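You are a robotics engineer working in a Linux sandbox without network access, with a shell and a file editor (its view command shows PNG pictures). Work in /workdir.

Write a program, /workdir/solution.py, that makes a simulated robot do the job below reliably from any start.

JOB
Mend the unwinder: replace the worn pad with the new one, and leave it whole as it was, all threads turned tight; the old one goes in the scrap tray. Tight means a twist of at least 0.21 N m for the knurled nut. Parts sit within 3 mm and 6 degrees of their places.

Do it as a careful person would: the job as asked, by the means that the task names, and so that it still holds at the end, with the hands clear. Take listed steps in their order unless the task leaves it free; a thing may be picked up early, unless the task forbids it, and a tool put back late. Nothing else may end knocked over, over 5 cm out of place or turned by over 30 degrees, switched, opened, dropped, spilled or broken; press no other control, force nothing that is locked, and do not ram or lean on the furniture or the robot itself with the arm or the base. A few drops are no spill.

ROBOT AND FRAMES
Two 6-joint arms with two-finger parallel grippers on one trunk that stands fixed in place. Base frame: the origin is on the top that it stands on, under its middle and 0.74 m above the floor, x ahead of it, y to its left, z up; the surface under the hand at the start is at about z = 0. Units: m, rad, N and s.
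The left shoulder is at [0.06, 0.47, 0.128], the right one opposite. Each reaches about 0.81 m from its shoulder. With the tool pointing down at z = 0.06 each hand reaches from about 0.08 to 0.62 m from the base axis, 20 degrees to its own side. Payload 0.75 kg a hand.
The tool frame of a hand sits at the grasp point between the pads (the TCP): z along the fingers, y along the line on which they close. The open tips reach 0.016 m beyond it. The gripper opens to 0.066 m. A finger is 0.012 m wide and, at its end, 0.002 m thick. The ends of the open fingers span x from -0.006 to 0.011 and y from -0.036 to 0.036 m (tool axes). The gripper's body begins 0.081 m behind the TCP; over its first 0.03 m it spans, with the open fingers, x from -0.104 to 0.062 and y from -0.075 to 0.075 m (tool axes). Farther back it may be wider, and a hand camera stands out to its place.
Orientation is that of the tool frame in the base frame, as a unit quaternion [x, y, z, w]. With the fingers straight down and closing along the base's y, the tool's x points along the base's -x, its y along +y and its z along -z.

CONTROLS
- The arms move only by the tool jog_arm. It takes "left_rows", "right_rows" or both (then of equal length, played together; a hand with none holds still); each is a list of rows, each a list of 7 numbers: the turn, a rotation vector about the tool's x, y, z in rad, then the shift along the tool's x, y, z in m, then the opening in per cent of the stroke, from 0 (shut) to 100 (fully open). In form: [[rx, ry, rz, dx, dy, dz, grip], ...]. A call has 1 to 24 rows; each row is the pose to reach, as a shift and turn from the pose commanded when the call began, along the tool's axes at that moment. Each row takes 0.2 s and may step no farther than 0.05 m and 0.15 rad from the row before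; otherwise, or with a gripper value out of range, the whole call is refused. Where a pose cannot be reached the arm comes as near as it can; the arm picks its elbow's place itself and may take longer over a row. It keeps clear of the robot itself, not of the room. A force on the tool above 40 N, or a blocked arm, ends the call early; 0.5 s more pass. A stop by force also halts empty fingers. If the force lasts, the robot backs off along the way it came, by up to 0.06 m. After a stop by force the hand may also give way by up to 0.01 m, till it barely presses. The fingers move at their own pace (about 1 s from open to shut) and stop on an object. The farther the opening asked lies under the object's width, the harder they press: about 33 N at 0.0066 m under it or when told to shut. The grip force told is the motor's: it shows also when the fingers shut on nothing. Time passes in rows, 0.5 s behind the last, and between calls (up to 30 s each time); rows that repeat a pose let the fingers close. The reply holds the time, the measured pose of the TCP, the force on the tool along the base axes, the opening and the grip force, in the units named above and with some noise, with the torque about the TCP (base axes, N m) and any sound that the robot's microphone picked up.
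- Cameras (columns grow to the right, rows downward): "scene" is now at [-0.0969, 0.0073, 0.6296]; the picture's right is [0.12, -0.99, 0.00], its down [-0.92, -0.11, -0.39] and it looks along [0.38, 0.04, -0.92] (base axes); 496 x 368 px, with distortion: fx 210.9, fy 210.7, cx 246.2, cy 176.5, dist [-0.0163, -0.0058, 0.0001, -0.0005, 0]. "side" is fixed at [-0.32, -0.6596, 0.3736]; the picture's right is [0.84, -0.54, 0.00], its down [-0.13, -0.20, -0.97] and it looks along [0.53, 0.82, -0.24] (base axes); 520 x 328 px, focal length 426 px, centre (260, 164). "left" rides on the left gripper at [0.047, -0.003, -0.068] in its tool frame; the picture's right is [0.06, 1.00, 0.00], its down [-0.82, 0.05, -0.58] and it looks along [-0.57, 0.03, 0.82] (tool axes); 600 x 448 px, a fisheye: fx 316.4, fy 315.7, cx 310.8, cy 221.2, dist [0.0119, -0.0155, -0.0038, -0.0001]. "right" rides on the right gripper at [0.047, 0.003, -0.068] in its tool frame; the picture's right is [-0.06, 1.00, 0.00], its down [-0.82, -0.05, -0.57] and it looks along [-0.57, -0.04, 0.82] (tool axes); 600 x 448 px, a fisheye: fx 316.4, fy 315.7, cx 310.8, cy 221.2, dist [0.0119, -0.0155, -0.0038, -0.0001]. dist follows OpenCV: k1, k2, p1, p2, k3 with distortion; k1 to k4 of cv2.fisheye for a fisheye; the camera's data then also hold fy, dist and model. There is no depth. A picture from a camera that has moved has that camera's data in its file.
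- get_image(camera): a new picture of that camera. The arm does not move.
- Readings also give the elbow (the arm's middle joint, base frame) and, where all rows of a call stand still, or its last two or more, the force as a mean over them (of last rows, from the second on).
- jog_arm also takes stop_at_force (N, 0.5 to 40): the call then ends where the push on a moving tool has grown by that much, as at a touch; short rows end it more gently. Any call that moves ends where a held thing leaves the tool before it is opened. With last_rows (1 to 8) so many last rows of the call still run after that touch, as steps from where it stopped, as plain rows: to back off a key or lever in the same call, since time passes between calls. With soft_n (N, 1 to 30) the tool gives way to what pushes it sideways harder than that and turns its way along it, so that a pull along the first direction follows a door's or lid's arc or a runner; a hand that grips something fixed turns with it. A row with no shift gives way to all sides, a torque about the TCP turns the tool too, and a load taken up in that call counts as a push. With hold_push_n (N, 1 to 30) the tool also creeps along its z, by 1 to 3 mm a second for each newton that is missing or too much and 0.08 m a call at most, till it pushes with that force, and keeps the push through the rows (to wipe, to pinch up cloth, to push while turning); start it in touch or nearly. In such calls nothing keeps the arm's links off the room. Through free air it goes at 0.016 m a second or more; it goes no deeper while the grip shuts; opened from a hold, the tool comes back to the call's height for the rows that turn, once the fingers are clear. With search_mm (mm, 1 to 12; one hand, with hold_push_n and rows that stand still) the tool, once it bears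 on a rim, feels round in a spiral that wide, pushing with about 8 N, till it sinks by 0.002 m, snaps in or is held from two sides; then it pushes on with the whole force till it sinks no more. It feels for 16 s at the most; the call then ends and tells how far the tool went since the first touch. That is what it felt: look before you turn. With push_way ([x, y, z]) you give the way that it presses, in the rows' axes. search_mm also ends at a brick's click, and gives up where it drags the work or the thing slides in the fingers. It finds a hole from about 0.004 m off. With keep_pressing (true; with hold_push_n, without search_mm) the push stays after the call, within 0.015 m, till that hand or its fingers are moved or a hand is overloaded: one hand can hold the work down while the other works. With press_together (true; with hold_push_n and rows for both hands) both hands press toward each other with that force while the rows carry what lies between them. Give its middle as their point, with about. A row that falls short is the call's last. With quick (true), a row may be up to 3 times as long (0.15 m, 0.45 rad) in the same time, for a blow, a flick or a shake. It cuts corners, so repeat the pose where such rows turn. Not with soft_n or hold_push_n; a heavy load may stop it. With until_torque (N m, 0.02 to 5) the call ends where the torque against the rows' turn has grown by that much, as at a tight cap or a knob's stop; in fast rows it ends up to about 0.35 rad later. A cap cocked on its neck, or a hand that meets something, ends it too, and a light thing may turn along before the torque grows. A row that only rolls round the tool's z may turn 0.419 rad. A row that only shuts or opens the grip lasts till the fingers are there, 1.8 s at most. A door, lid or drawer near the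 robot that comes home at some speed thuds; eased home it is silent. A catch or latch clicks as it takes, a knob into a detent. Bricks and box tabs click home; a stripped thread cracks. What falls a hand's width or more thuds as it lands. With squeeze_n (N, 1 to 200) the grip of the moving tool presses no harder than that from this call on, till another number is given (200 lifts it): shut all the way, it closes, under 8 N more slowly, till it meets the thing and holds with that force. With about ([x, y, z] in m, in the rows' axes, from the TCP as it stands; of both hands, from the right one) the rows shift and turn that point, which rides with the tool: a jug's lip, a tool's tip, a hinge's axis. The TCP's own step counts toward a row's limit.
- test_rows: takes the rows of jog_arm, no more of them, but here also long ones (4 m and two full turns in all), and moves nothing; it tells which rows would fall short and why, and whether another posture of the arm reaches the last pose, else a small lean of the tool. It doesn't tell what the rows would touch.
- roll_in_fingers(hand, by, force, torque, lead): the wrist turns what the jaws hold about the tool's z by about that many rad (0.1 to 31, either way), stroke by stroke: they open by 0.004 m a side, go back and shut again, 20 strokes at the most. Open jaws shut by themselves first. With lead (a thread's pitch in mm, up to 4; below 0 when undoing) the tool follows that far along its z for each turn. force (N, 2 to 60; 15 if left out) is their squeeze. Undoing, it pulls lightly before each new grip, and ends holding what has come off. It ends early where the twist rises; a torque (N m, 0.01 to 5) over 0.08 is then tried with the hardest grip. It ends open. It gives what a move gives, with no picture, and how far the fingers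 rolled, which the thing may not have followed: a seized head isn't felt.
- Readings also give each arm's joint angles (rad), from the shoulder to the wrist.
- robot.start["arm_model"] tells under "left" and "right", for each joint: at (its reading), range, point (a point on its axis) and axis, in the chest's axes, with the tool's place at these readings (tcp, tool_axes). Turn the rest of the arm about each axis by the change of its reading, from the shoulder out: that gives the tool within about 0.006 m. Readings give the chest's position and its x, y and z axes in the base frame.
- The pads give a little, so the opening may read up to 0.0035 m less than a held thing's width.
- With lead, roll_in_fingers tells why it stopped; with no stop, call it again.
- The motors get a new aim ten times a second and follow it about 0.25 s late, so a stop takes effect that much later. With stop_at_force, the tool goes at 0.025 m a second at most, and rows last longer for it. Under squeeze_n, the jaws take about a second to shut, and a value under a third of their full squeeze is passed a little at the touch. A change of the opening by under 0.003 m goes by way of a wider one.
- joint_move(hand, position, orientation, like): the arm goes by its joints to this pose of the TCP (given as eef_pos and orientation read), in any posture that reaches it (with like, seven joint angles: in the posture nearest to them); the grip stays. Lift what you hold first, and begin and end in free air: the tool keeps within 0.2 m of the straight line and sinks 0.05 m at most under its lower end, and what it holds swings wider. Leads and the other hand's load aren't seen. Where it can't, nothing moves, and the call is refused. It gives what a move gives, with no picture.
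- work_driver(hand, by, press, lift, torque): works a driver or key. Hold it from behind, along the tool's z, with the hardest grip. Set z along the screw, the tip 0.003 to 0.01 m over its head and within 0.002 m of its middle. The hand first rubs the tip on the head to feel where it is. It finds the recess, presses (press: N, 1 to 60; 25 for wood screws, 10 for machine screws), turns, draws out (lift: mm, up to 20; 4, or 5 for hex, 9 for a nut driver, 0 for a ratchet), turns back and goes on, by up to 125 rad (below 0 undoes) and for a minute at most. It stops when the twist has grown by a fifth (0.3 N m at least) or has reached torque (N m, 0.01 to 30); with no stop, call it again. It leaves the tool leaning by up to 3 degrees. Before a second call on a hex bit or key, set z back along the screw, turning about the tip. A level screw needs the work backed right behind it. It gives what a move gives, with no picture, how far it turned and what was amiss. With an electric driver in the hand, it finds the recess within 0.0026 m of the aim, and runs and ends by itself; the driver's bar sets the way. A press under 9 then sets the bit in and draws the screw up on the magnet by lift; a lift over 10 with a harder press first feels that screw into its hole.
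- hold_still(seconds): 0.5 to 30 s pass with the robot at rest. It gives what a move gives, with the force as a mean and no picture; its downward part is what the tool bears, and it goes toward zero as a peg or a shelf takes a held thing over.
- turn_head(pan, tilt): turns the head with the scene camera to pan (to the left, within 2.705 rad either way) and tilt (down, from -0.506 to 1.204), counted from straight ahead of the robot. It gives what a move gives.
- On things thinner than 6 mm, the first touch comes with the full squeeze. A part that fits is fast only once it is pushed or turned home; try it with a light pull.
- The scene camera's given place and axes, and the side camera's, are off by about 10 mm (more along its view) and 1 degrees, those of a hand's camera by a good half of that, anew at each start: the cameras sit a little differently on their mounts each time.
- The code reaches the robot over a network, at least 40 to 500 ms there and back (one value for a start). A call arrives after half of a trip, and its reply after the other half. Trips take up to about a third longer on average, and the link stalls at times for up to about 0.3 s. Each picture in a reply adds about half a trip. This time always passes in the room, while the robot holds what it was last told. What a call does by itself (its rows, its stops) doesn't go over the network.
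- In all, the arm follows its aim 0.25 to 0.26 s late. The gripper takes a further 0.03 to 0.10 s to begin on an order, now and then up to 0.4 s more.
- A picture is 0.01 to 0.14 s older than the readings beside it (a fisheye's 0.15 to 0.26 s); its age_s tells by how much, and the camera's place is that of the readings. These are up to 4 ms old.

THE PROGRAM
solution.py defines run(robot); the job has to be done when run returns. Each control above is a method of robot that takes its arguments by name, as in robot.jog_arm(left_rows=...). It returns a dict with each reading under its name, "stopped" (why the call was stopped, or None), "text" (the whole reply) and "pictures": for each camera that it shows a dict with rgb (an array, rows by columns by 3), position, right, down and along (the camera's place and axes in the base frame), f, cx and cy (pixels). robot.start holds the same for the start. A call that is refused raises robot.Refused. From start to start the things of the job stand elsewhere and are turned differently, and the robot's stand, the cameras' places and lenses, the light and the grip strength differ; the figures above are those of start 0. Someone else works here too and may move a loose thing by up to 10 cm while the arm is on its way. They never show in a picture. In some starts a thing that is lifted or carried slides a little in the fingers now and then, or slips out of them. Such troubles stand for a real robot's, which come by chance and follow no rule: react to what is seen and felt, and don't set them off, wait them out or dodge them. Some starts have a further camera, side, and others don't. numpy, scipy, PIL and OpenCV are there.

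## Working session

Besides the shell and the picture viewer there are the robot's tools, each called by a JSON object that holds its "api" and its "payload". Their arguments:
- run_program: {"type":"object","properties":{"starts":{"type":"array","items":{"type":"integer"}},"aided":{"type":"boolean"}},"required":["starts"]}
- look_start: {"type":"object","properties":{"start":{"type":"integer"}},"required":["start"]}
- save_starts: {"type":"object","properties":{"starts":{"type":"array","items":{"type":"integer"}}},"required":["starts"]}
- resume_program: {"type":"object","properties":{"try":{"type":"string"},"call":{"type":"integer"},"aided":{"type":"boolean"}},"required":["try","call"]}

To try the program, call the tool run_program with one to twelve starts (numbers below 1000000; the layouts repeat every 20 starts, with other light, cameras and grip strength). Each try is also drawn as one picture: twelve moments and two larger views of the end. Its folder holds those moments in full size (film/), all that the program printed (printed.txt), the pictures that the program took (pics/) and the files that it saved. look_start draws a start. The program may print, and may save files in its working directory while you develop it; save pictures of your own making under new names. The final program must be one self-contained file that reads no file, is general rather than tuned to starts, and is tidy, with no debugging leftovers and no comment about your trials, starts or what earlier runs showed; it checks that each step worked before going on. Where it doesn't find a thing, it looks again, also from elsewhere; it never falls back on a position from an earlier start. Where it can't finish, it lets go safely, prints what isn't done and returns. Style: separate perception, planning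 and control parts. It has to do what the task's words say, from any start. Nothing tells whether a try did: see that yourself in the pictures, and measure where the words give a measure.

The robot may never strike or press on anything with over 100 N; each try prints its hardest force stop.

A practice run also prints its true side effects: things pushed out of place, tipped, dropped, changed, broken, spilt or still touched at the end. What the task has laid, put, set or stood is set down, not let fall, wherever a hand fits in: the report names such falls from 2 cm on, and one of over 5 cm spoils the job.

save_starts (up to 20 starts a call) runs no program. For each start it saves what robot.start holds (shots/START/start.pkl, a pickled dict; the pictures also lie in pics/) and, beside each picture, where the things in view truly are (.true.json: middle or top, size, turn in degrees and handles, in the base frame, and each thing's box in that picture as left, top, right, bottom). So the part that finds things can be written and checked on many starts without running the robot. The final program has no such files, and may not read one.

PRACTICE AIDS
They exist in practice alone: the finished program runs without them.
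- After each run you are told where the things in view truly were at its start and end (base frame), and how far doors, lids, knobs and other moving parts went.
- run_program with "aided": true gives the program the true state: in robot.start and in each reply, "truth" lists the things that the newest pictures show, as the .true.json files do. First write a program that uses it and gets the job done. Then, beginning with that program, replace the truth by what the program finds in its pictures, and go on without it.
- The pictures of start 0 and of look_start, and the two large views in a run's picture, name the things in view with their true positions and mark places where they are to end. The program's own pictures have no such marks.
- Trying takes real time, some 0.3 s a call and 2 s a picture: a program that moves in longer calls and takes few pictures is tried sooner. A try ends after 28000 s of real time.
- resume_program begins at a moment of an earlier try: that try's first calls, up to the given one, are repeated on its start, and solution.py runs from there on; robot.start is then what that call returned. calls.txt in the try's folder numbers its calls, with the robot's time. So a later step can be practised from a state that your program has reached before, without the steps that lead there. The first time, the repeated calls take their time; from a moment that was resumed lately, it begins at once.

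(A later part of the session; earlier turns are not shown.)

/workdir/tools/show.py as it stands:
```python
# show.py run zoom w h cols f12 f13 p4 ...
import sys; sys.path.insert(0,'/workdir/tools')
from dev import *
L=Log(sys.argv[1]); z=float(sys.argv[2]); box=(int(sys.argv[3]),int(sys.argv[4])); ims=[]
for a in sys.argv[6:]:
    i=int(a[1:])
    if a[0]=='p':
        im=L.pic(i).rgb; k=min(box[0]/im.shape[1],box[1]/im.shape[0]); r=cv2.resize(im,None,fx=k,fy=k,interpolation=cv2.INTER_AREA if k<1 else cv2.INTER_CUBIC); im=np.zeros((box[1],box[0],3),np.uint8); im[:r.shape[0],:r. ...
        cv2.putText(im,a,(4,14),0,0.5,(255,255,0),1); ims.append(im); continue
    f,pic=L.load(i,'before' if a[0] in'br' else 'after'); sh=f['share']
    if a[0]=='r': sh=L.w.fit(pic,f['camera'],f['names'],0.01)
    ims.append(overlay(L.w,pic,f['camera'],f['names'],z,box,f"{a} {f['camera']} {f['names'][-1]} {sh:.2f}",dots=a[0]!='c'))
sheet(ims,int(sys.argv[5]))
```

View /workdir/view/a.png

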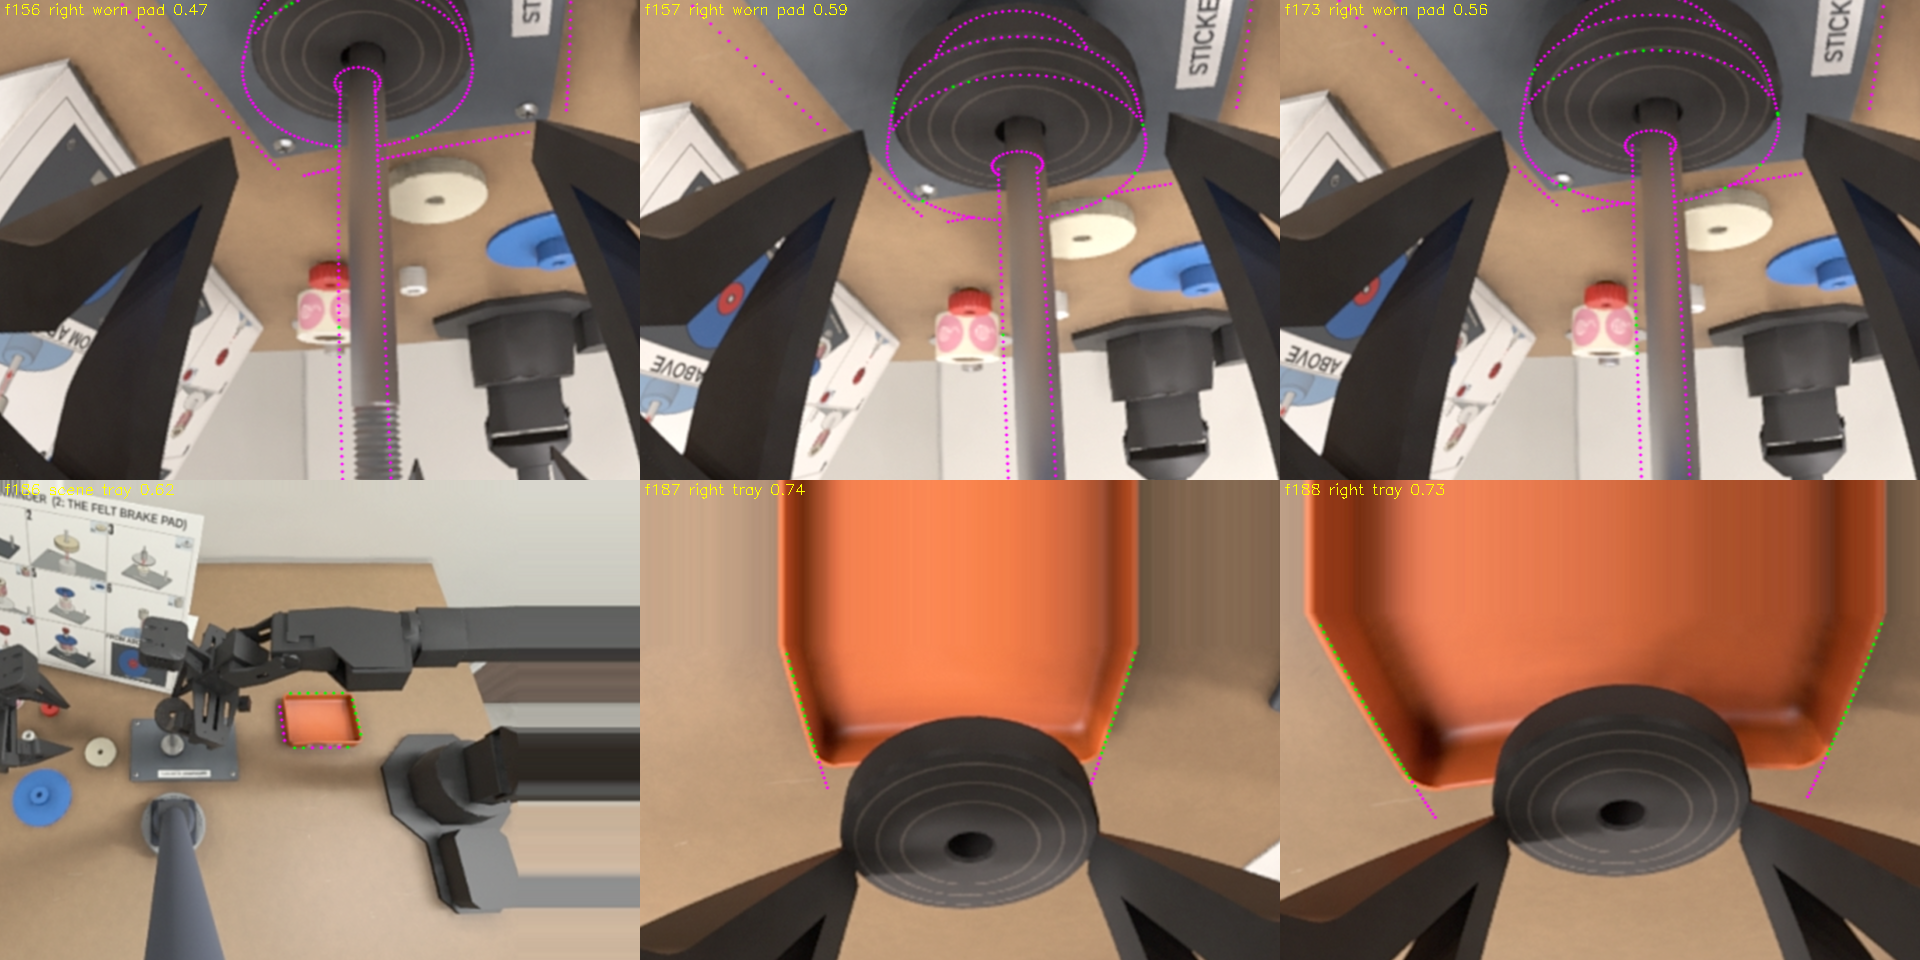

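```bash
cd /workdir && cat src/25_finding.py; cat tools/dev.py
```

```text
class TopView:
    """A picture laid flat on a level plane over the table."""

    CELL = 0.003
    CORNER = np.array([-0.3, -0.63])
    PLACES = CORNER + CELL * np.moveaxis(np.mgrid[:340, :420], 0, -1)

    def __init__(self, world, picture, camera, height):
        self.points = np.dstack([self.PLACES, np.full(self.PLACES.shape[:2], height)])
        local = transform(inverse(world.pose(World.CAMERAS[camera])), self.points)
        pixels = picture.project(local)
        self.shown = picture.shows(pixels) & (local[..., 2] > 0.02)
        self.tones = picture.sample(picture.tones, pixels)
        wood = self.shown & np.all(np.abs(self.PLACES - [0.17, 0]) < [0.22, 0.36], axis=2)
        wood &= np.all((self.tones > [3.7, 0.05, 0.12]) & (self.tones < [5.4, 0.6, 0.75]), axis=2)
        self.tones -= np.median(self.tones[wood], axis=0) if wood.sum() > 200 else np.float32([4.9, 0.24, 0.3])
        for _ in range(4):  # the table's colour drifts with shade and glare
            bare = (self.likeness("table") > 0.5).astype(np.float32)
            self.tones -= cv2.blur(self.tones * bare[..., None], (31, 31)) / (cv2.blur(bare, (31, 31))[..., None] + 0.05)

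    @classmethod
    def look_up(cls, grid, points):
        cells = np.clip(np.round((points[..., :2] - cls.CORNER) / cls.CELL), 0, np.array(grid.shape) - 1).astype(int)
        return grid[cells[..., 0], cells[..., 1]]

    def likeness(self, name):
        """How much each cell looks like the named thing, from 0 to 1."""
        tone = np.array(TONES[name])
        leeway = np.r_[1.0 if name == "table" else 0.35, 0.1 + 0.25 * np.abs(tone[1:])]
        return (np.exp(-0.5 * np.sum(((self.tones - tone) / leeway) ** 2, axis=2)) * self.shown).astype(np.float32)

    def discs(self, name):
        """Middles of the round patches that look like the named part, best first, and whether table lies round each."""
        solid, likeness = PARTS[name].solid, self.likeness(name)
        size = int((1.2 * solid.radius + 0.012) / self.CELL) + 1
        away = self.CELL * np.hypot(*np.mgrid[-size:size + 1, -size:size + 1])
        inside, around = (away > 0.8 * solid.bore) & (away < 0.9 * solid.radius), away > 1.1 * solid.radius + 0.003
        around &= away < size * self.CELL
        score = cv2.filter2D(likeness, -1, inside / inside.sum() - around / around.sum())
        peaks = (score > 0.2) & (score == ndimage.maximum_filter(score, size))
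        on_table = cv2.filter2D(self.likeness("table"), -1, around / around.sum()) > 0.15
        order = np.argsort(-score[peaks])
        return self.points[peaks][order], on_table[peaks][order]


def best_fit(world, picture, camera, guesses, least, unlikely=()):
    """Tries each guess, which sets the world up and names what to fit, and keeps the best.

    An unlikely guess has to fit clearly better than the others.
    """
    before = best = world.state()
    best_merit = 0.0
    for guess, handicap in [*((guess, 0.0) for guess in guesses), *((guess, 0.1) for guess in unlikely)]:
        if best_merit + handicap > 0.9:
            break
        world.restore(before)
        merit = world.fit(picture, camera, guess(), least) - handicap
        if merit >= max(least, best_merit):
            best, best_merit = world.state(), merit
    world.restore(best)
    return best_merit > 0


def assembly(world):
    return ["unwinder", *world.children("unwinder")]


def seat(world, part, doubt=0.0003):
    world.put(part.name, "unwinder", make_pose(part.seat * UP), [0.003, 0.003, 0], doubt)


def stand(world, name, position, yaw, doubt):
    world.put(name, None, make_pose(position, turn(yaw * UP)), [0, 0, 8 * doubt], [doubt, doubt, 0])


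def lay(world, part, position, yaw=0.0, tilt=0.0):
    """Takes a part to rest at a position; only a leaning one is free in its tilt and height."""
    leaning = 0 < tilt < 1
    world.put(part.name, None, part.resting_pose(position, yaw, tilt), 0, 0)
    world.doubt_level(part.name, [0.15 * leaning, 0.15 * leaning, 0.2 * np.sin(tilt), 0.004, 0.004, 0.004 * leaning])


def ground(world, position, but=None):
    """The point under a position on which a loose part would rest."""
    tops = [world.position(name)[2] + top for name in world.resting() if name != but
            for top in world.shapes[name].tops(transform(inverse(world.pose(name)), position))]
    return np.r_[position[:2], max([0.0, *(top for top in tops if top < position[2])])]


def is_uneven(world, part, place):
    """Whether a step or another thing at the place could prop the part up aslant."""
    rim = ring_samples(place[:2], part.solid.radius + 0.004, place[2] + 0.045, 16)[0]
    return any(abs(ground(world, point, part.name)[2] - place[2]) > 0.001 for point in rim)


def find_unwinder(world, picture, camera):
    """Finds the whole unwinder by its blue flange and the plate under it."""
    flange_top = (FLANGE.seat + FLANGE.solid.cylinders[0][2]) * UP
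    view = TopView(world, picture, camera, UNWINDER.slab[4])
    plate = view.likeness("unwinder") - view.likeness("table")
    x0, x1, y0, y1 = UNWINDER.slab[:4]
    samples = np.array([(x, y, 0) for x in np.linspace(x0, x1, 20) for y in np.linspace(y0, y1, 30)])

    def guess(seen, twist):
        if "unwinder" in world.locals:
            world.sight(camera, "unwinder", flange_top, seen)
        else:
            yaw = max(np.arange(0, 2 * np.pi, 0.04),
                      key=lambda yaw: TopView.look_up(plate, seen + samples @ turn(yaw * UP).T).mean())
            stand(world, "unwinder", seen - flange_top, yaw + twist, 0.01)
            for part in (WORN_PAD, *STACK):
                seat(world, part)
        return assembly(world)

    twists = (0,) if "unwinder" in world.locals else (0, 0.1, -0.1)
    discs = TopView(world, picture, camera, flange_top[2]).discs(FLANGE.name)[0]
    return best_fit(world, picture, camera, [partial(guess, seen, twist) for seen in discs[:2] for twist in twists], 0.65)


def find_tray(world, picture, camera):
    """Finds the tray as an orange rectangle of its size."""
    view = TopView(world, picture, camera, 0.6 * TRAY.slab[4])
    orange = view.shown & (view.tones[..., 1] > 0.17) & (view.tones[..., 2] > -0.08)
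    patches, count = ndimage.label(ndimage.binary_opening(ndimage.binary_fill_holes(ndimage.binary_closing(orange, iterations=2))))

    def guess(middle, size, degrees):
        stand(world, "tray", (*middle, 0), np.radians(degrees + 90 * (size[0] > size[1])), 0.007)
        return ["tray"]

    boxes = [cv2.minAreaRect(view.PLACES[patches == patch].astype(np.float32)) for patch in range(1, count + 1)]
    boxes = [box for box in boxes if np.abs(np.sort(box[1]) - 2 * np.array(TRAY.slab[1:4:2])).max() < 0.025]
    return best_fit(world, picture, camera, [partial(guess, *box) for box in boxes], 0.35)


def likely_places(world, picture, camera, part):
    """Points of the table, the tray or the unwinder on which something like the part seems to rest."""
    eye, rise, places = world.position(World.CAMERAS[camera]), max(part.solid.cylinders)[2], []
    stacked = [PARTS[name] for name in world.children("unwinder") if name != part.name]
    for level in {0.0, *(under.seat + max(under.solid.cylinders)[2] for under in stacked if under.solid.radius > 0.02)}:
        for seen, on_table in zip(*TopView(world, picture, camera, level + rise).discs(part.name)):
            place = ground(world, seen * [1, 1, 0] + (level + 0.012) * UP, part.name)
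            behind = eye + (seen - eye) * (eye[2] - place[2] - 0.002) / (eye[2] - seen[2])
            if (on_table or place[2] > 0) and place[2] > level - 0.002 and not world.hidden(behind[None], eye, [part.name])[0]:
                places.append(place)
    return places


def find_loose(world, picture, camera, part, near=np.zeros(3), within=np.inf):
    """Finds a loose part, as it was believed to lie, or upright, or as it may have fallen."""
    def as_believed():
        world.doubt_level(part.name, [0, 0, 0, 0.004, 0.004, 0])
        return [part.name]

    def guess(*placing):
        lay(world, part, *placing)
        return [part.name]

    places = [place for place in likely_places(world, picture, camera, part) if np.linalg.norm((place - near)[:2]) < within]
    guesses = [as_believed] * (part.name in world.locals) + [partial(guess, place) for place in places[:5]]
    fallen = [partial(guess, place, *attitude) for place in places[:3] for attitude in part.attitudes(is_uneven(world, part, place))]
    return best_fit(world, picture, camera, guesses, 0.5, fallen)


def find_again(world, picture, camera, name, least=0.45):
    """Finds a thing that should still stand where it was."""
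    def guess():
        world.doubt_level(name, [0, 0, 0, 0.002, 0.002, 0])
        return [name]

    return best_fit(world, picture, camera, [guess], least)


def find_held(world, picture, part):
    """Finds a part with the camera of the hand that holds it; it may have swung between the fingers or slid."""
    local = world.locals[part.name]

    def guess(swing, slide):
        pivot = make_pose(part.fingertip)
        world.locals[part.name] = pivot @ make_pose([0, 0, slide], turn([0, swing, 0])) @ inverse(pivot) @ local
        world.doubt(part.name, [0.08, 0.08, 0, 0.003, 0.003, 0.003] if slide else [0.015, 0.015, 0, 0.0005, 0.0005, 0.001])
        return [part.name]

    moved = [partial(guess, swing, slide) for swing in (0, 0.2, -0.2, 0.4, -0.4) for slide in (0.001, 0.007)]
    return best_fit(world, picture, world.parents[part.name], [partial(guess, 0, 0)], 0.45, moved)


def find_on_spindle(world, picture, camera, part, heights):
    """Measures a part that should sit on the spindle near one of the given heights."""
    def guess(height):
        world.put(part.name, "unwinder", make_pose(height * UP), [0.02, 0.02, 0], [0.0007, 0.0007, 0.002])
        return [part.name]

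    return best_fit(world, picture, camera, [partial(guess, height) for height in heights], 0.55)


def leaflet_heights(covered):
    """How high the leaning leaflet is over each cell, with a margin; its foot is a straight front of its width."""
    width, depth, height = LEAFLET

    def local(offsets, yaw):
        behind, aside = np.moveaxis(offsets @ turn(yaw * UP)[:2, :2], -1, 0)
        return behind, np.abs(aside) - width / 2

    def match(yaw):
        behind, beyond = local(TopView.CELL * np.moveaxis(np.mgrid[-90:91, -90:91], 0, -1), yaw)
        near = (np.abs(behind) < 0.02) & (beyond < 0.04)
        foot, front, ends = (near & zone for zone in ((behind > 0) & (beyond < 0), behind < 0, (behind > 0) & (beyond > 0)))
        score = cv2.filter2D(covered, -1, foot / foot.sum() - 0.8 * front / front.sum() - 0.2 * ends / ends.sum())
        return score.max(), score.argmax(), yaw

    score, cell, yaw = max(map(match, np.arange(-1.0, 1.0, 0.03)))
    behind, beyond = local(TopView.PLACES - TopView.PLACES.reshape(-1, 2)[cell], yaw)
    return height * np.clip((behind + 0.02) / depth, 0, 1.05) * ((beyond < 0.035) & (behind < depth + 0.035) & (score > 0.5))


class Table:
    """Where the table is bare, and how high the other things on it may be."""

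    SLOPE, HIGHEST = 2.5, 0.28

    def __init__(self, world, picture):
        self.world = world
        bare, known = self._read(picture)
        self.leaflet = leaflet_heights(np.where(known, 0.5, ~bare))
        self.clear = np.zeros(bare.shape, bool)
        self.update(picture)

    def _read(self, picture):
        """Which cells show bare table in a picture of the scene camera, and which are hidden by known things."""
        world, view = self.world, TopView(self.world, picture, "scene", 0.0)
        bare = ~ndimage.binary_opening(view.likeness("table") < 0.4, np.ones((3, 3)), border_value=1)
        patches = ndimage.label(ndimage.binary_opening(bare, iterations=2))[0]
        bare = (patches > 0) & (np.bincount(patches.ravel())[patches] > 0.02 / TopView.CELL ** 2)  # not small look-alikes
        floor, eye = view.points.reshape(-1, 3), world.position("scene camera")
        known = world.hidden(floor, eye, but=[*HANDS, *world.children("left"), *world.children("right")]) | MAST.hides(floor, eye)
        for name in set(world.children(None)) - set(PARTS):
            for height in (0.0, world.shapes[name].slab[4]):
                known |= world.shapes[name].covers(transform(inverse(world.pose(name)), floor + (eye - floor) * height / eye[2]))
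        return bare, ndimage.binary_dilation(known.reshape(bare.shape), iterations=4)

    def update(self, picture):
        """Takes in a picture of the scene camera; what the arms hide in it stays as last seen."""
        bare, known = self._read(picture)
        self.clear |= bare | known
        unknown = np.minimum(self.SLOPE * TopView.CELL * ndimage.distance_transform_edt(~self.clear), self.HIGHEST)
        self.heights = np.maximum(unknown, self.leaflet)
        self.room = TopView.CELL * ndimage.distance_transform_edt(bare)
import sys,glob,pickle,types,numpy as np,cv2
np.set_printoptions(suppress=True,linewidth=200)
M=types.ModuleType('sol'); sys.modules['sol']=M
exec(compile(''.join(open(f).read() for f in sorted(glob.glob('/workdir/src/*.py'))),'sol','exec'),M.__dict__)
globals().update({k:v for k,v in M.__dict__.items() if not k.startswith('__')})
def mm(v): return np.round(np.asarray(v)*1000,1).tolist()
def deg(v): return np.round(np.degrees(v),1).tolist()
class Log:
    def __init__(s,run):
        s.L=pickle.load(open(f'/workdir/runs/{run}/log.pkl','rb')); s.fits=s.L['fits']
        s.rig=Rig(types.SimpleNamespace(start=s.L['start'])); s.w=s.rig.world
    def pic(s,i):
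        p=s.L['pics'][i]; return Picture({**p,'rgb':cv2.imdecode(p['rgb'],1)})
    def load(s,i,when='before'):
        f=s.fits[i]; b=f[when]; st=b['state']; s.w.restore(st[:3]+((st[3] if st[3] is not None else f['before']['state'][3]).astype(float),)); s.w.angles=dict(b['angles'])
        for h in HANDS: s.w.shapes[h]=Fingers(b['openings'][h])
        return f,s.pic(f['pic'])
def overlay(w,pic,camera,names,z=2,box=None,label='',gamma=0.8,dots=True):
    im=cv2.resize((255*(pic.rgb/255)**gamma).astype(np.uint8),None,fx=z,fy=z,interpolation=cv2.INTER_CUBIC); e=w.edges(pic,camera,names); c=np.array([300,200])
    if e is not None:
        off,con=pic.nearest_edges(e.pixels,e.normals,1.0); c=(e.pixels.min(0)+e.pixels.max(0))/2
        for u,ok in zip(e.pixels,(abs(off)<1)&(con>3)):
            if dots: cv2.circle(im,(int(((u[0]+.5)*z-.5)*16),int(((u[1]+.5)*z-.5)*16)),16,(0,255,0) if ok else (255,0,255),-1,cv2.LINE_AA,4)
    if box: im=cv2.getRectSubPix(im,box,(float(int(c[0]*z)),float(int(c[1]*z))))
    cv2.putText(im,label,(4,14),0,0.5,(255,255,0),1); return im
def sheet(ims,cols,f='/workdir/view/a.png'):
    ims=list(ims)
    while len(ims)%cols: ims.append(np.zeros_like(ims[0]))
    cv2.imwrite(f,np.vstack([np.hstack(ims[i:i+cols]) for i in range(0,len(ims),cols)])[...,::-1])
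```

```bash
cd /workdir && sed -n 1,62p runs/023_start107/trace.txt | cut -c1-200; grep -n "right unwinder" runs/023_start107/trace.txt | cut -c1-90 | head -80
```

```text
== survey
#1 t=3.9  left 16 at [215.9, 474.8, 317.7] yaw 0.3 lean 1.4 open 66.1 F [-2.1, 1.9, -1.8] Mz -0.09
#2 t=5.8  left 3 at [216.3, 474.6, 317.4] yaw 0.2 lean 1.2 open 20.2 F [-2.0, 0.6, -0.6] Mz -0.02
#3 picture p0 left
    f0 p0 left left share 1.00 moved 8.4 0.8
#4 t=8.4  left 3 at [216.7, 474.3, 317.0] yaw 0.2 lean 1.2 open 65.9 F [-2.0, -2.3, -1.8] Mz 0.1
#5 picture p1 left
    f1 p1 left left share 0.97 moved 0.3 0.4
#6 t=12.0  right 13 at [217.9, -469.0, 318.5] yaw 0.0 lean 1.1 open 66.2 F [-2.0, 2.0, -0.7] Mz -0.12
#7 t=13.9  right 3 at [218.7, -469.3, 318.2] yaw 0.1 lean 1.2 open 20.4 F [0.4, 2.3, 2.7] Mz -0.07
#8 picture p2 right
    f2 p2 right right share 1.00 moved 7.1 0.4
#9 t=16.3  right 3 at [218.7, -469.7, 318.2] yaw 0.1 lean 1.2 open 65.9 F [-1.3, 1.6, -1.1] Mz -0.09
#10 picture p3 right
    f3 p3 right right share 0.99 moved 0.0 0.3
#11 t=18.1 turn_head None pan=0.0 tilt=1.15
#12 picture p4 scene
    f4 p4 scene unwinder++++++ share 0.91 moved 2.8 0.6
    f5 p4 scene tray share 0.62 moved 2.5 0.3 mid [217.5, -275.1, 12.5] tilt [0.0, 0.0] true ([190.0, -270.0, 13.0], 0)
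    f6 p4 scene new pad share 0.97 moved 2.4 0.1 mid [156.4, 122.5, 5.0] tilt [0.0, 0.0] true ([133.0, 128.0, 5.0], 0)
#13 t=25.2  left 22 at [128.6, 146.3, 215.1] yaw -78.2 lean 41.5 open 65.9 F [0.2, -3.7, -0.5] Mz -0.01
#14 picture p5 left
    f7 p5 left unwinder++++++ share 0.92 moved 14.0 6.4
#15 t=28.1  left 8 at [128.0, 149.7, 156.5] yaw -78.1 lean 43.1 open 65.9 F [2.3, -3.0, -1.7] Mz -0.09
#16 picture p6 left
    f8 p6 left unwinder++++++ share 0.93 moved 2.6 0.5
#17 t=33.6  right 22 at [127.2, -157.7, 209.9] yaw 78.3 lean 41.6 open 65.9 F [0.8, 1.6, -1.5] Mz 0.04
#18 picture p7 right
    f9 p7 right unwinder++++++ share 0.75 moved 3.5 2.0
    f10 p7 right unwinder++++++ share 0.13 moved 0.0 0.0
#19 t=36.4  right 7 at [124.8, -153.8, 161.8] yaw 78.7 lean 43.1 open 65.9 F [1.1, 5.0, -0.4] Mz 0.05
#20 picture p8 right
    f11 p8 right unwinder++++++ share 0.77 moved 2.9 0.2
#21 picture p9 scene
== draw_off nut unwinder
#22 t=39.7  left 3 at [124.6, 149.4, 157.9] yaw -78.4 lean 42.8 open 50.1 F [-2.7, 1.0, -2.1] Mz 0.06
#23 t=43.0  left 13 at [160.4, -4.6, 175.8] yaw -78.7 lean 0.5 open 50.1 F [-0.7, 6.4, -2.8] Mz -0.1
#24 picture p10 left
    f12 p10 left unwinder++++++ share 0.93 moved 9.5 0.6
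#25 t=45.3  left 5 at [153.5, -2.5, 161.0] yaw -78.4 lean 0.1 open 50.1 F [1.3, -9.2, 2.1] Mz 0.01
#26 picture p11 left
    f13 p11 left unwinder++++++ share 0.88 moved 1.3 0.2
#27 t=47.1  left 4 at [156.7, 1.0, 160.3] yaw -78.2 lean 1.1 open 50.1 F [-0.1, 3.0, -3.1] Mz 0.02
#28 t=49.2  left 7 at [157.2, -0.2, 136.4] yaw -78.0 lean 0.0 open 50.1 F [0.3, -4.3, 0.5] Mz 0.02
#29 picture p12 left
    f14 p12 left unwinder++++++ share 0.83 moved 1.3 0.2
== unscrew left
#30 t=51.9  left 8 at [156.3, 1.3, 134.9] yaw 124.3 lean 0.4 open 50.1 F [0.4, -1.4, -0.7] Mz 0.12
#31 t=53.6  left 3 at [155.9, 1.6, 134.9] yaw 124.0 lean 0.5 open 30.0 F [-0.7, 0.0, 0.7] Mz 0.12
#32 t=57.3  left 15 at [155.6, 0.7, 135.5] yaw 73.0 lean 0.3 open 29.2 F [-0.8, 4.8, -0.3] Mz -0.18
#33 t=58.8  left 3 at [155.3, 1.0, 135.5] yaw 73.0 lean 0.4 open 42.3 F [0.2, -0.8, -0.1] Mz 0.01
#34 picture p13 right
    f15 p13 right unwinder++++++ share 0.76 moved 0.1 0.1
    f16 p13 right nut share 0.88 moved 0.0 0.0 mid [156.4, 1.2, 126.3] tilt [-0.0, -0.0] true ([140.0, 0.0, 126.0], 0, -157.0)
#35 t=62.9  left 15 at [156.1, 1.2, 136.4] yaw 124.5 lean 0.3 open 42.3 F [0.1, 1.8, -1.2] Mz 0.16
#36 t=64.3  left 3 at [155.8, 1.1, 136.4] yaw 124.4 lean 0.3 open 29.8 F [-0.2, -2.5, 1.4] Mz 0.14
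#37 t=68.0  left 15 at [156.3, 1.2, 137.0] yaw 72.8 lean 0.3 open 29.8 F [-0.4, 1.5, 0.6] Mz -0.13
#38 t=69.5  left 3 at [156.3, 0.3, 137.0] yaw 72.8 lean 0.1 open 42.9 F [0.8, -6.1, 2.3] Mz -0.1
#39 picture p14 right
    f17 p14 right unwinder++++++ share 0.75 moved 0.3 0.1
    f18 p14 right nut share 0.87 moved 0.0 0.0 mid [156.6, 1.3, 127.4] tilt [-0.0, -0.0] true ([140.0, 0.0, 127.0], 0, 152.0)
#40 t=73.6  left 15 at [156.5, 1.3, 135.8] yaw 125.2 lean 0.3 open 42.9 F [1.4, -2.3, 1.0] Mz 0.14
29:    f9 p7 right unwinder++++++ share 0.75 moved 3.5 2.0
30:    f10 p7 right unwinder++++++ share 0.13 moved 0.0 0.0
33:    f11 p8 right unwinder++++++ share 0.77 moved 2.9 0.2
53:    f15 p13 right unwinder++++++ share 0.76 moved 0.1 0.1
60:    f17 p14 right unwinder++++++ share 0.75 moved 0.3 0.1
71:    f19 p15 right unwinder++++++ share 0.75 moved 0.3 0.0
82:    f21 p16 right unwinder++++++ share 0.75 moved 0.2 0.0
89:    f23 p17 right unwinder++++++ share 0.75 moved 0.1 0.0
98:    f25 p18 right unwinder++++++ share 0.75 moved 1.0 0.1
109:    f27 p19 right unwinder++++++ share 0.75 moved 0.1 0.0
134:    f41 p21 right unwinder+++++ share 0.73 moved 0.1 0.0
151:    f55 p23 right unwinder+++++ share 0.73 moved 0.0 0.0
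188:    f65 p31 right unwinder++++ share 0.71 moved 0.1 0.0
249:    f101 p39 right unwinder+++ share 0.64 moved 0.1 0.1
297:    f121 p47 right unwinder++ share 0.59 moved 0.0 0.0
341:    f140 p55 right unwinder+ share 0.34 moved 0.0 0.0
373:    f155 p59 right unwinder+ share 0.31 moved 0.0 0.0
376:    f156 p60 right unwinder+ share 0.47 moved 0.0 0.0
382:    f157 p61 right unwinder+ share 0.59 moved 0.0 0.0
399:    f163 p63 right unwinder+ share 0.29 moved 0.0 0.0
402:    f164 p64 right unwinder+ share 0.53 moved 0.0 0.0
407:    f165 p65 right unwinder+ share 0.58 moved 0.0 0.0
424:    f171 p67 right unwinder+ share 0.31 moved 0.0 0.0
427:    f172 p68 right unwinder+ share 0.49 moved 0.0 0.0
431:    f173 p69 right unwinder+ share 0.56 moved 0.0 0.0
448:    f179 p71 right unwinder+ share 0.32 moved 0.0 0.0
451:    f180 p72 right unwinder+ share 0.53 moved 0.0 0.0
455:    f181 p73 right unwinder+ share 0.58 moved 0.0 0.0
461:    f182 p74 right unwinder share 0.31 moved 0.0 0.0
584:    f238 p97 right unwinder share 0.45 moved 0.0 0.0
593:    f242 p99 right unwinder share 0.46 moved 0.0 0.0
602:    f246 p101 right unwinder share 0.45 moved 0.0 0.0
609:    f250 p103 right unwinder share 0.43 moved 0.0 0.0
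617:    f254 p105 right unwinder share 0.43 moved 0.0 0.0
625:    f258 p107 right unwinder share 0.41 moved 0.0 0.0
632:    f262 p109 right unwinder share 0.36 moved 0.0 0.0
638:    f264 p110 right unwinder+ share 0.52 moved 0.0 0.0
676:    f283 p116 right unwinder+ share 0.44 moved 0.0 0.0
696:    f297 p118 right unwinder+ share 0.42 moved 0.0 0.0
713:    f311 p120 right unwinder+ share 0.42 moved 0.0 0.0
730:    f325 p122 right unwinder+ share 0.42 moved 0.0 0.0
748:    f339 p124 right unwinder+ share 0.42 moved 0.0 0.0
766:    f353 p126 right unwinder+ share 0.38 moved 0.0 0.0
783:    f367 p128 right unwinder+ share 0.38 moved 0.0 0.0
789:    f369 p129 right unwinder++ share 0.54 moved 0.0 0.0
814:    f377 p135 right unwinder++ share 0.57 moved 0.0 0.0
825:    f381 p137 right unwinder++ share 0.56 moved 0.0 0.0
838:    f385 p139 right unwinder++ share 0.51 moved 0.0 0.0
846:    f389 p141 right unwinder++ share 0.53 moved 0.0 0.0
854:    f391 p142 right unwinder+++ share 0.61 moved 0.6 0.2
908:    f422 p149 right unwinder+++ share 0.61 moved 0.3 0.1
929:    f436 p151 right unwinder+++ share 0.63 moved 0.1 0.0
948:    f450 p153 right unwinder+++ share 0.65 moved 0.1 0.0
965:    f464 p155 right unwinder+++ share 0.66 moved 0.1 0.0
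983:    f478 p157 right unwinder+++ share 0.66 moved 0.2 0.0
1001:    f492 p159 right unwinder+++ share 0.61 moved 0.1 0.0
1008:    f494 p160 right unwinder++++ share 0.72 moved 0.2 0.1
1054:    f519 p166 right unwinder++++ share 0.73 moved 0.1 0.0
1063:    f523 p168 right unwinder++++ share 0.73 moved 0.1 0.0
1070:    f527 p170 right unwinder++++ share 0.74 moved 0.0 0.0
1088:    f541 p172 right unwinder++++ share 0.73 moved 0.1 0.0
1095:    f543 p173 right unwinder+++++ share 0.73 moved 0.1 0.0
1133:    f562 p179 right unwinder+++++ share 0.73 moved 0.0 0.0
1144:    f566 p181 right unwinder+++++ share 0.74 moved 0.0 0.0
1155:    f570 p183 right unwinder+++++ share 0.74 moved 0.0 0.0
1163:    f574 p185 right unwinder+++++ share 0.74 moved 0.0 0.0
1184:    f588 p187 right unwinder+++++ share 0.73 moved 0.0 0.0
1188:    f590 p188 right unwinder++++++ share 0.76 moved 0.0 0.0
1197:    f592 p189 right unwinder++++++ share 0.74 moved 0.1 0.0
1205:    f594 p190 right unwinder++++++ share 0.75 moved 0.0 0.0
1212:    f596 p191 right unwinder++++++ share 0.75 moved 0.0 0.0
1219:    f598 p192 right unwinder++++++ share 0.75 moved 0.0 0.0
1227:    f600 p193 right unwinder++++++ share 0.75 moved 0.0 0.0
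1235:    f602 p194 right unwinder++++++ share 0.74 moved 0.0 0.0
1245:    f604 p195 right unwinder++++++ share 0.77 moved 0.2 0.0
1259:    f606 p196 right unwinder++++++ share 0.74 moved 0.1 0.0
1264:    f608 p197 right unwinder++++++ share 0.75 moved 0.0 0.0
```

```bash
cd /workdir && python3 tools/show.py 023_start107 1.6 640 480 3 b9 f9 f11 f4 f5 f7; grep -h "unwinder++++++" runs/0{18,19,20,21}*/trace.txt | head -0; for d in runs/0{16,17,18,19,20,21}*/; do [ -f $d/trace.txt ] && echo $d $(grep "unwinder++++++" $d/trace.txt | head -8 | awk '{printf "%s:%s(%s,%s) ",substr($3,1,1),$6,$8,$9}'); done
```

```text
runs/018_start11/ s:0.94(4.9,0.4) l:0.94(8.2,3.4) l:0.93(1.2,0.3) r:0.84(6.0,5.7) r:0.10(0.0,0.0) r:0.86(1.2,2.5) l:0.90(1.8,0.8) l:0.86(0.8,0.2)
runs/018_start16/ s:0.92(8.4,0.3) l:0.88(7.6,4.6) l:0.85(1.3,0.2) r:0.84(5.5,7.6) r:0.85(0.7,0.2) l:0.88(4.9,0.2) l:0.87(0.4,0.0) l:0.83(1.1,0.3)
runs/018_start4/ s:0.92(12.3,0.7) l:0.95(6.8,4.2) l:0.93(3.6,0.4) r:0.92(4.3,4.2) r:0.91(2.1,0.4) l:0.90(6.5,1.3) l:0.87(1.0,0.3) l:0.82(0.6,0.1)
runs/018_start5/ s:0.95(11.3,0.9) l:0.92(7.0,5.0) l:0.94(0.8,0.2) r:0.84(6.3,0.6) r:0.11(0.0,0.0) r:0.85(1.5,0.3) l:0.89(0.8,0.1) l:0.88(0.2,0.1)
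runs/021_start0/ s:0.95(11.8,0.7) l:0.91(10.9,3.9) l:0.93(0.9,0.1) r:0.89(4.1,3.5) r:0.20(0.0,0.0) r:0.90(1.1,0.2) l:0.87(10.2,0.3) l:0.91(0.3,0.0)
runs/021_start12/ s:0.98(12.4,0.8) l:0.95(20.0,2.0) l:0.94(2.3,0.2) r:0.90(11.9,3.0) r:0.90(3.5,0.5) l:0.87(11.6,1.8) l:0.84(0.7,0.2) l:0.81(0.6,0.1)
runs/021_start2/ s:0.97(6.9,0.4) l:0.92(4.5,1.4) l:0.88(0.2,0.1) r:0.88(4.0,2.0) r:0.18(0.0,0.0) r:0.90(1.8,0.3) l:0.89(3.2,0.5) l:0.87(1.3,0.2)
runs/021_start3/ s:0.97(5.1,0.3) l:0.87(11.3,5.2) l:0.14(0.0,0.0) l:0.88(1.3,0.4) r:0.87(7.0,1.9) r:0.11(0.0,0.0) r:0.87(3.8,1.1) r:0.88(2.7,1.8)
runs/021_start6/ s:0.92(6.1,0.4) l:0.93(7.5,2.7) l:0.90(2.4,0.3) r:0.91(6.3,4.5) r:0.88(2.9,0.2) l:0.86(6.5,1.4) l:0.88(0.4,0.1) l:0.83(0.8,0.2)
runs/021_start9/ s:0.98(6.7,0.3) l:0.95(13.6,3.2) l:0.92(1.4,0.2) r:0.90(6.5,2.2) r:0.27(0.0,0.0) r:0.90(1.6,0.4) l:0.90(5.3,0.3) l:0.89(1.4,0.3)
```

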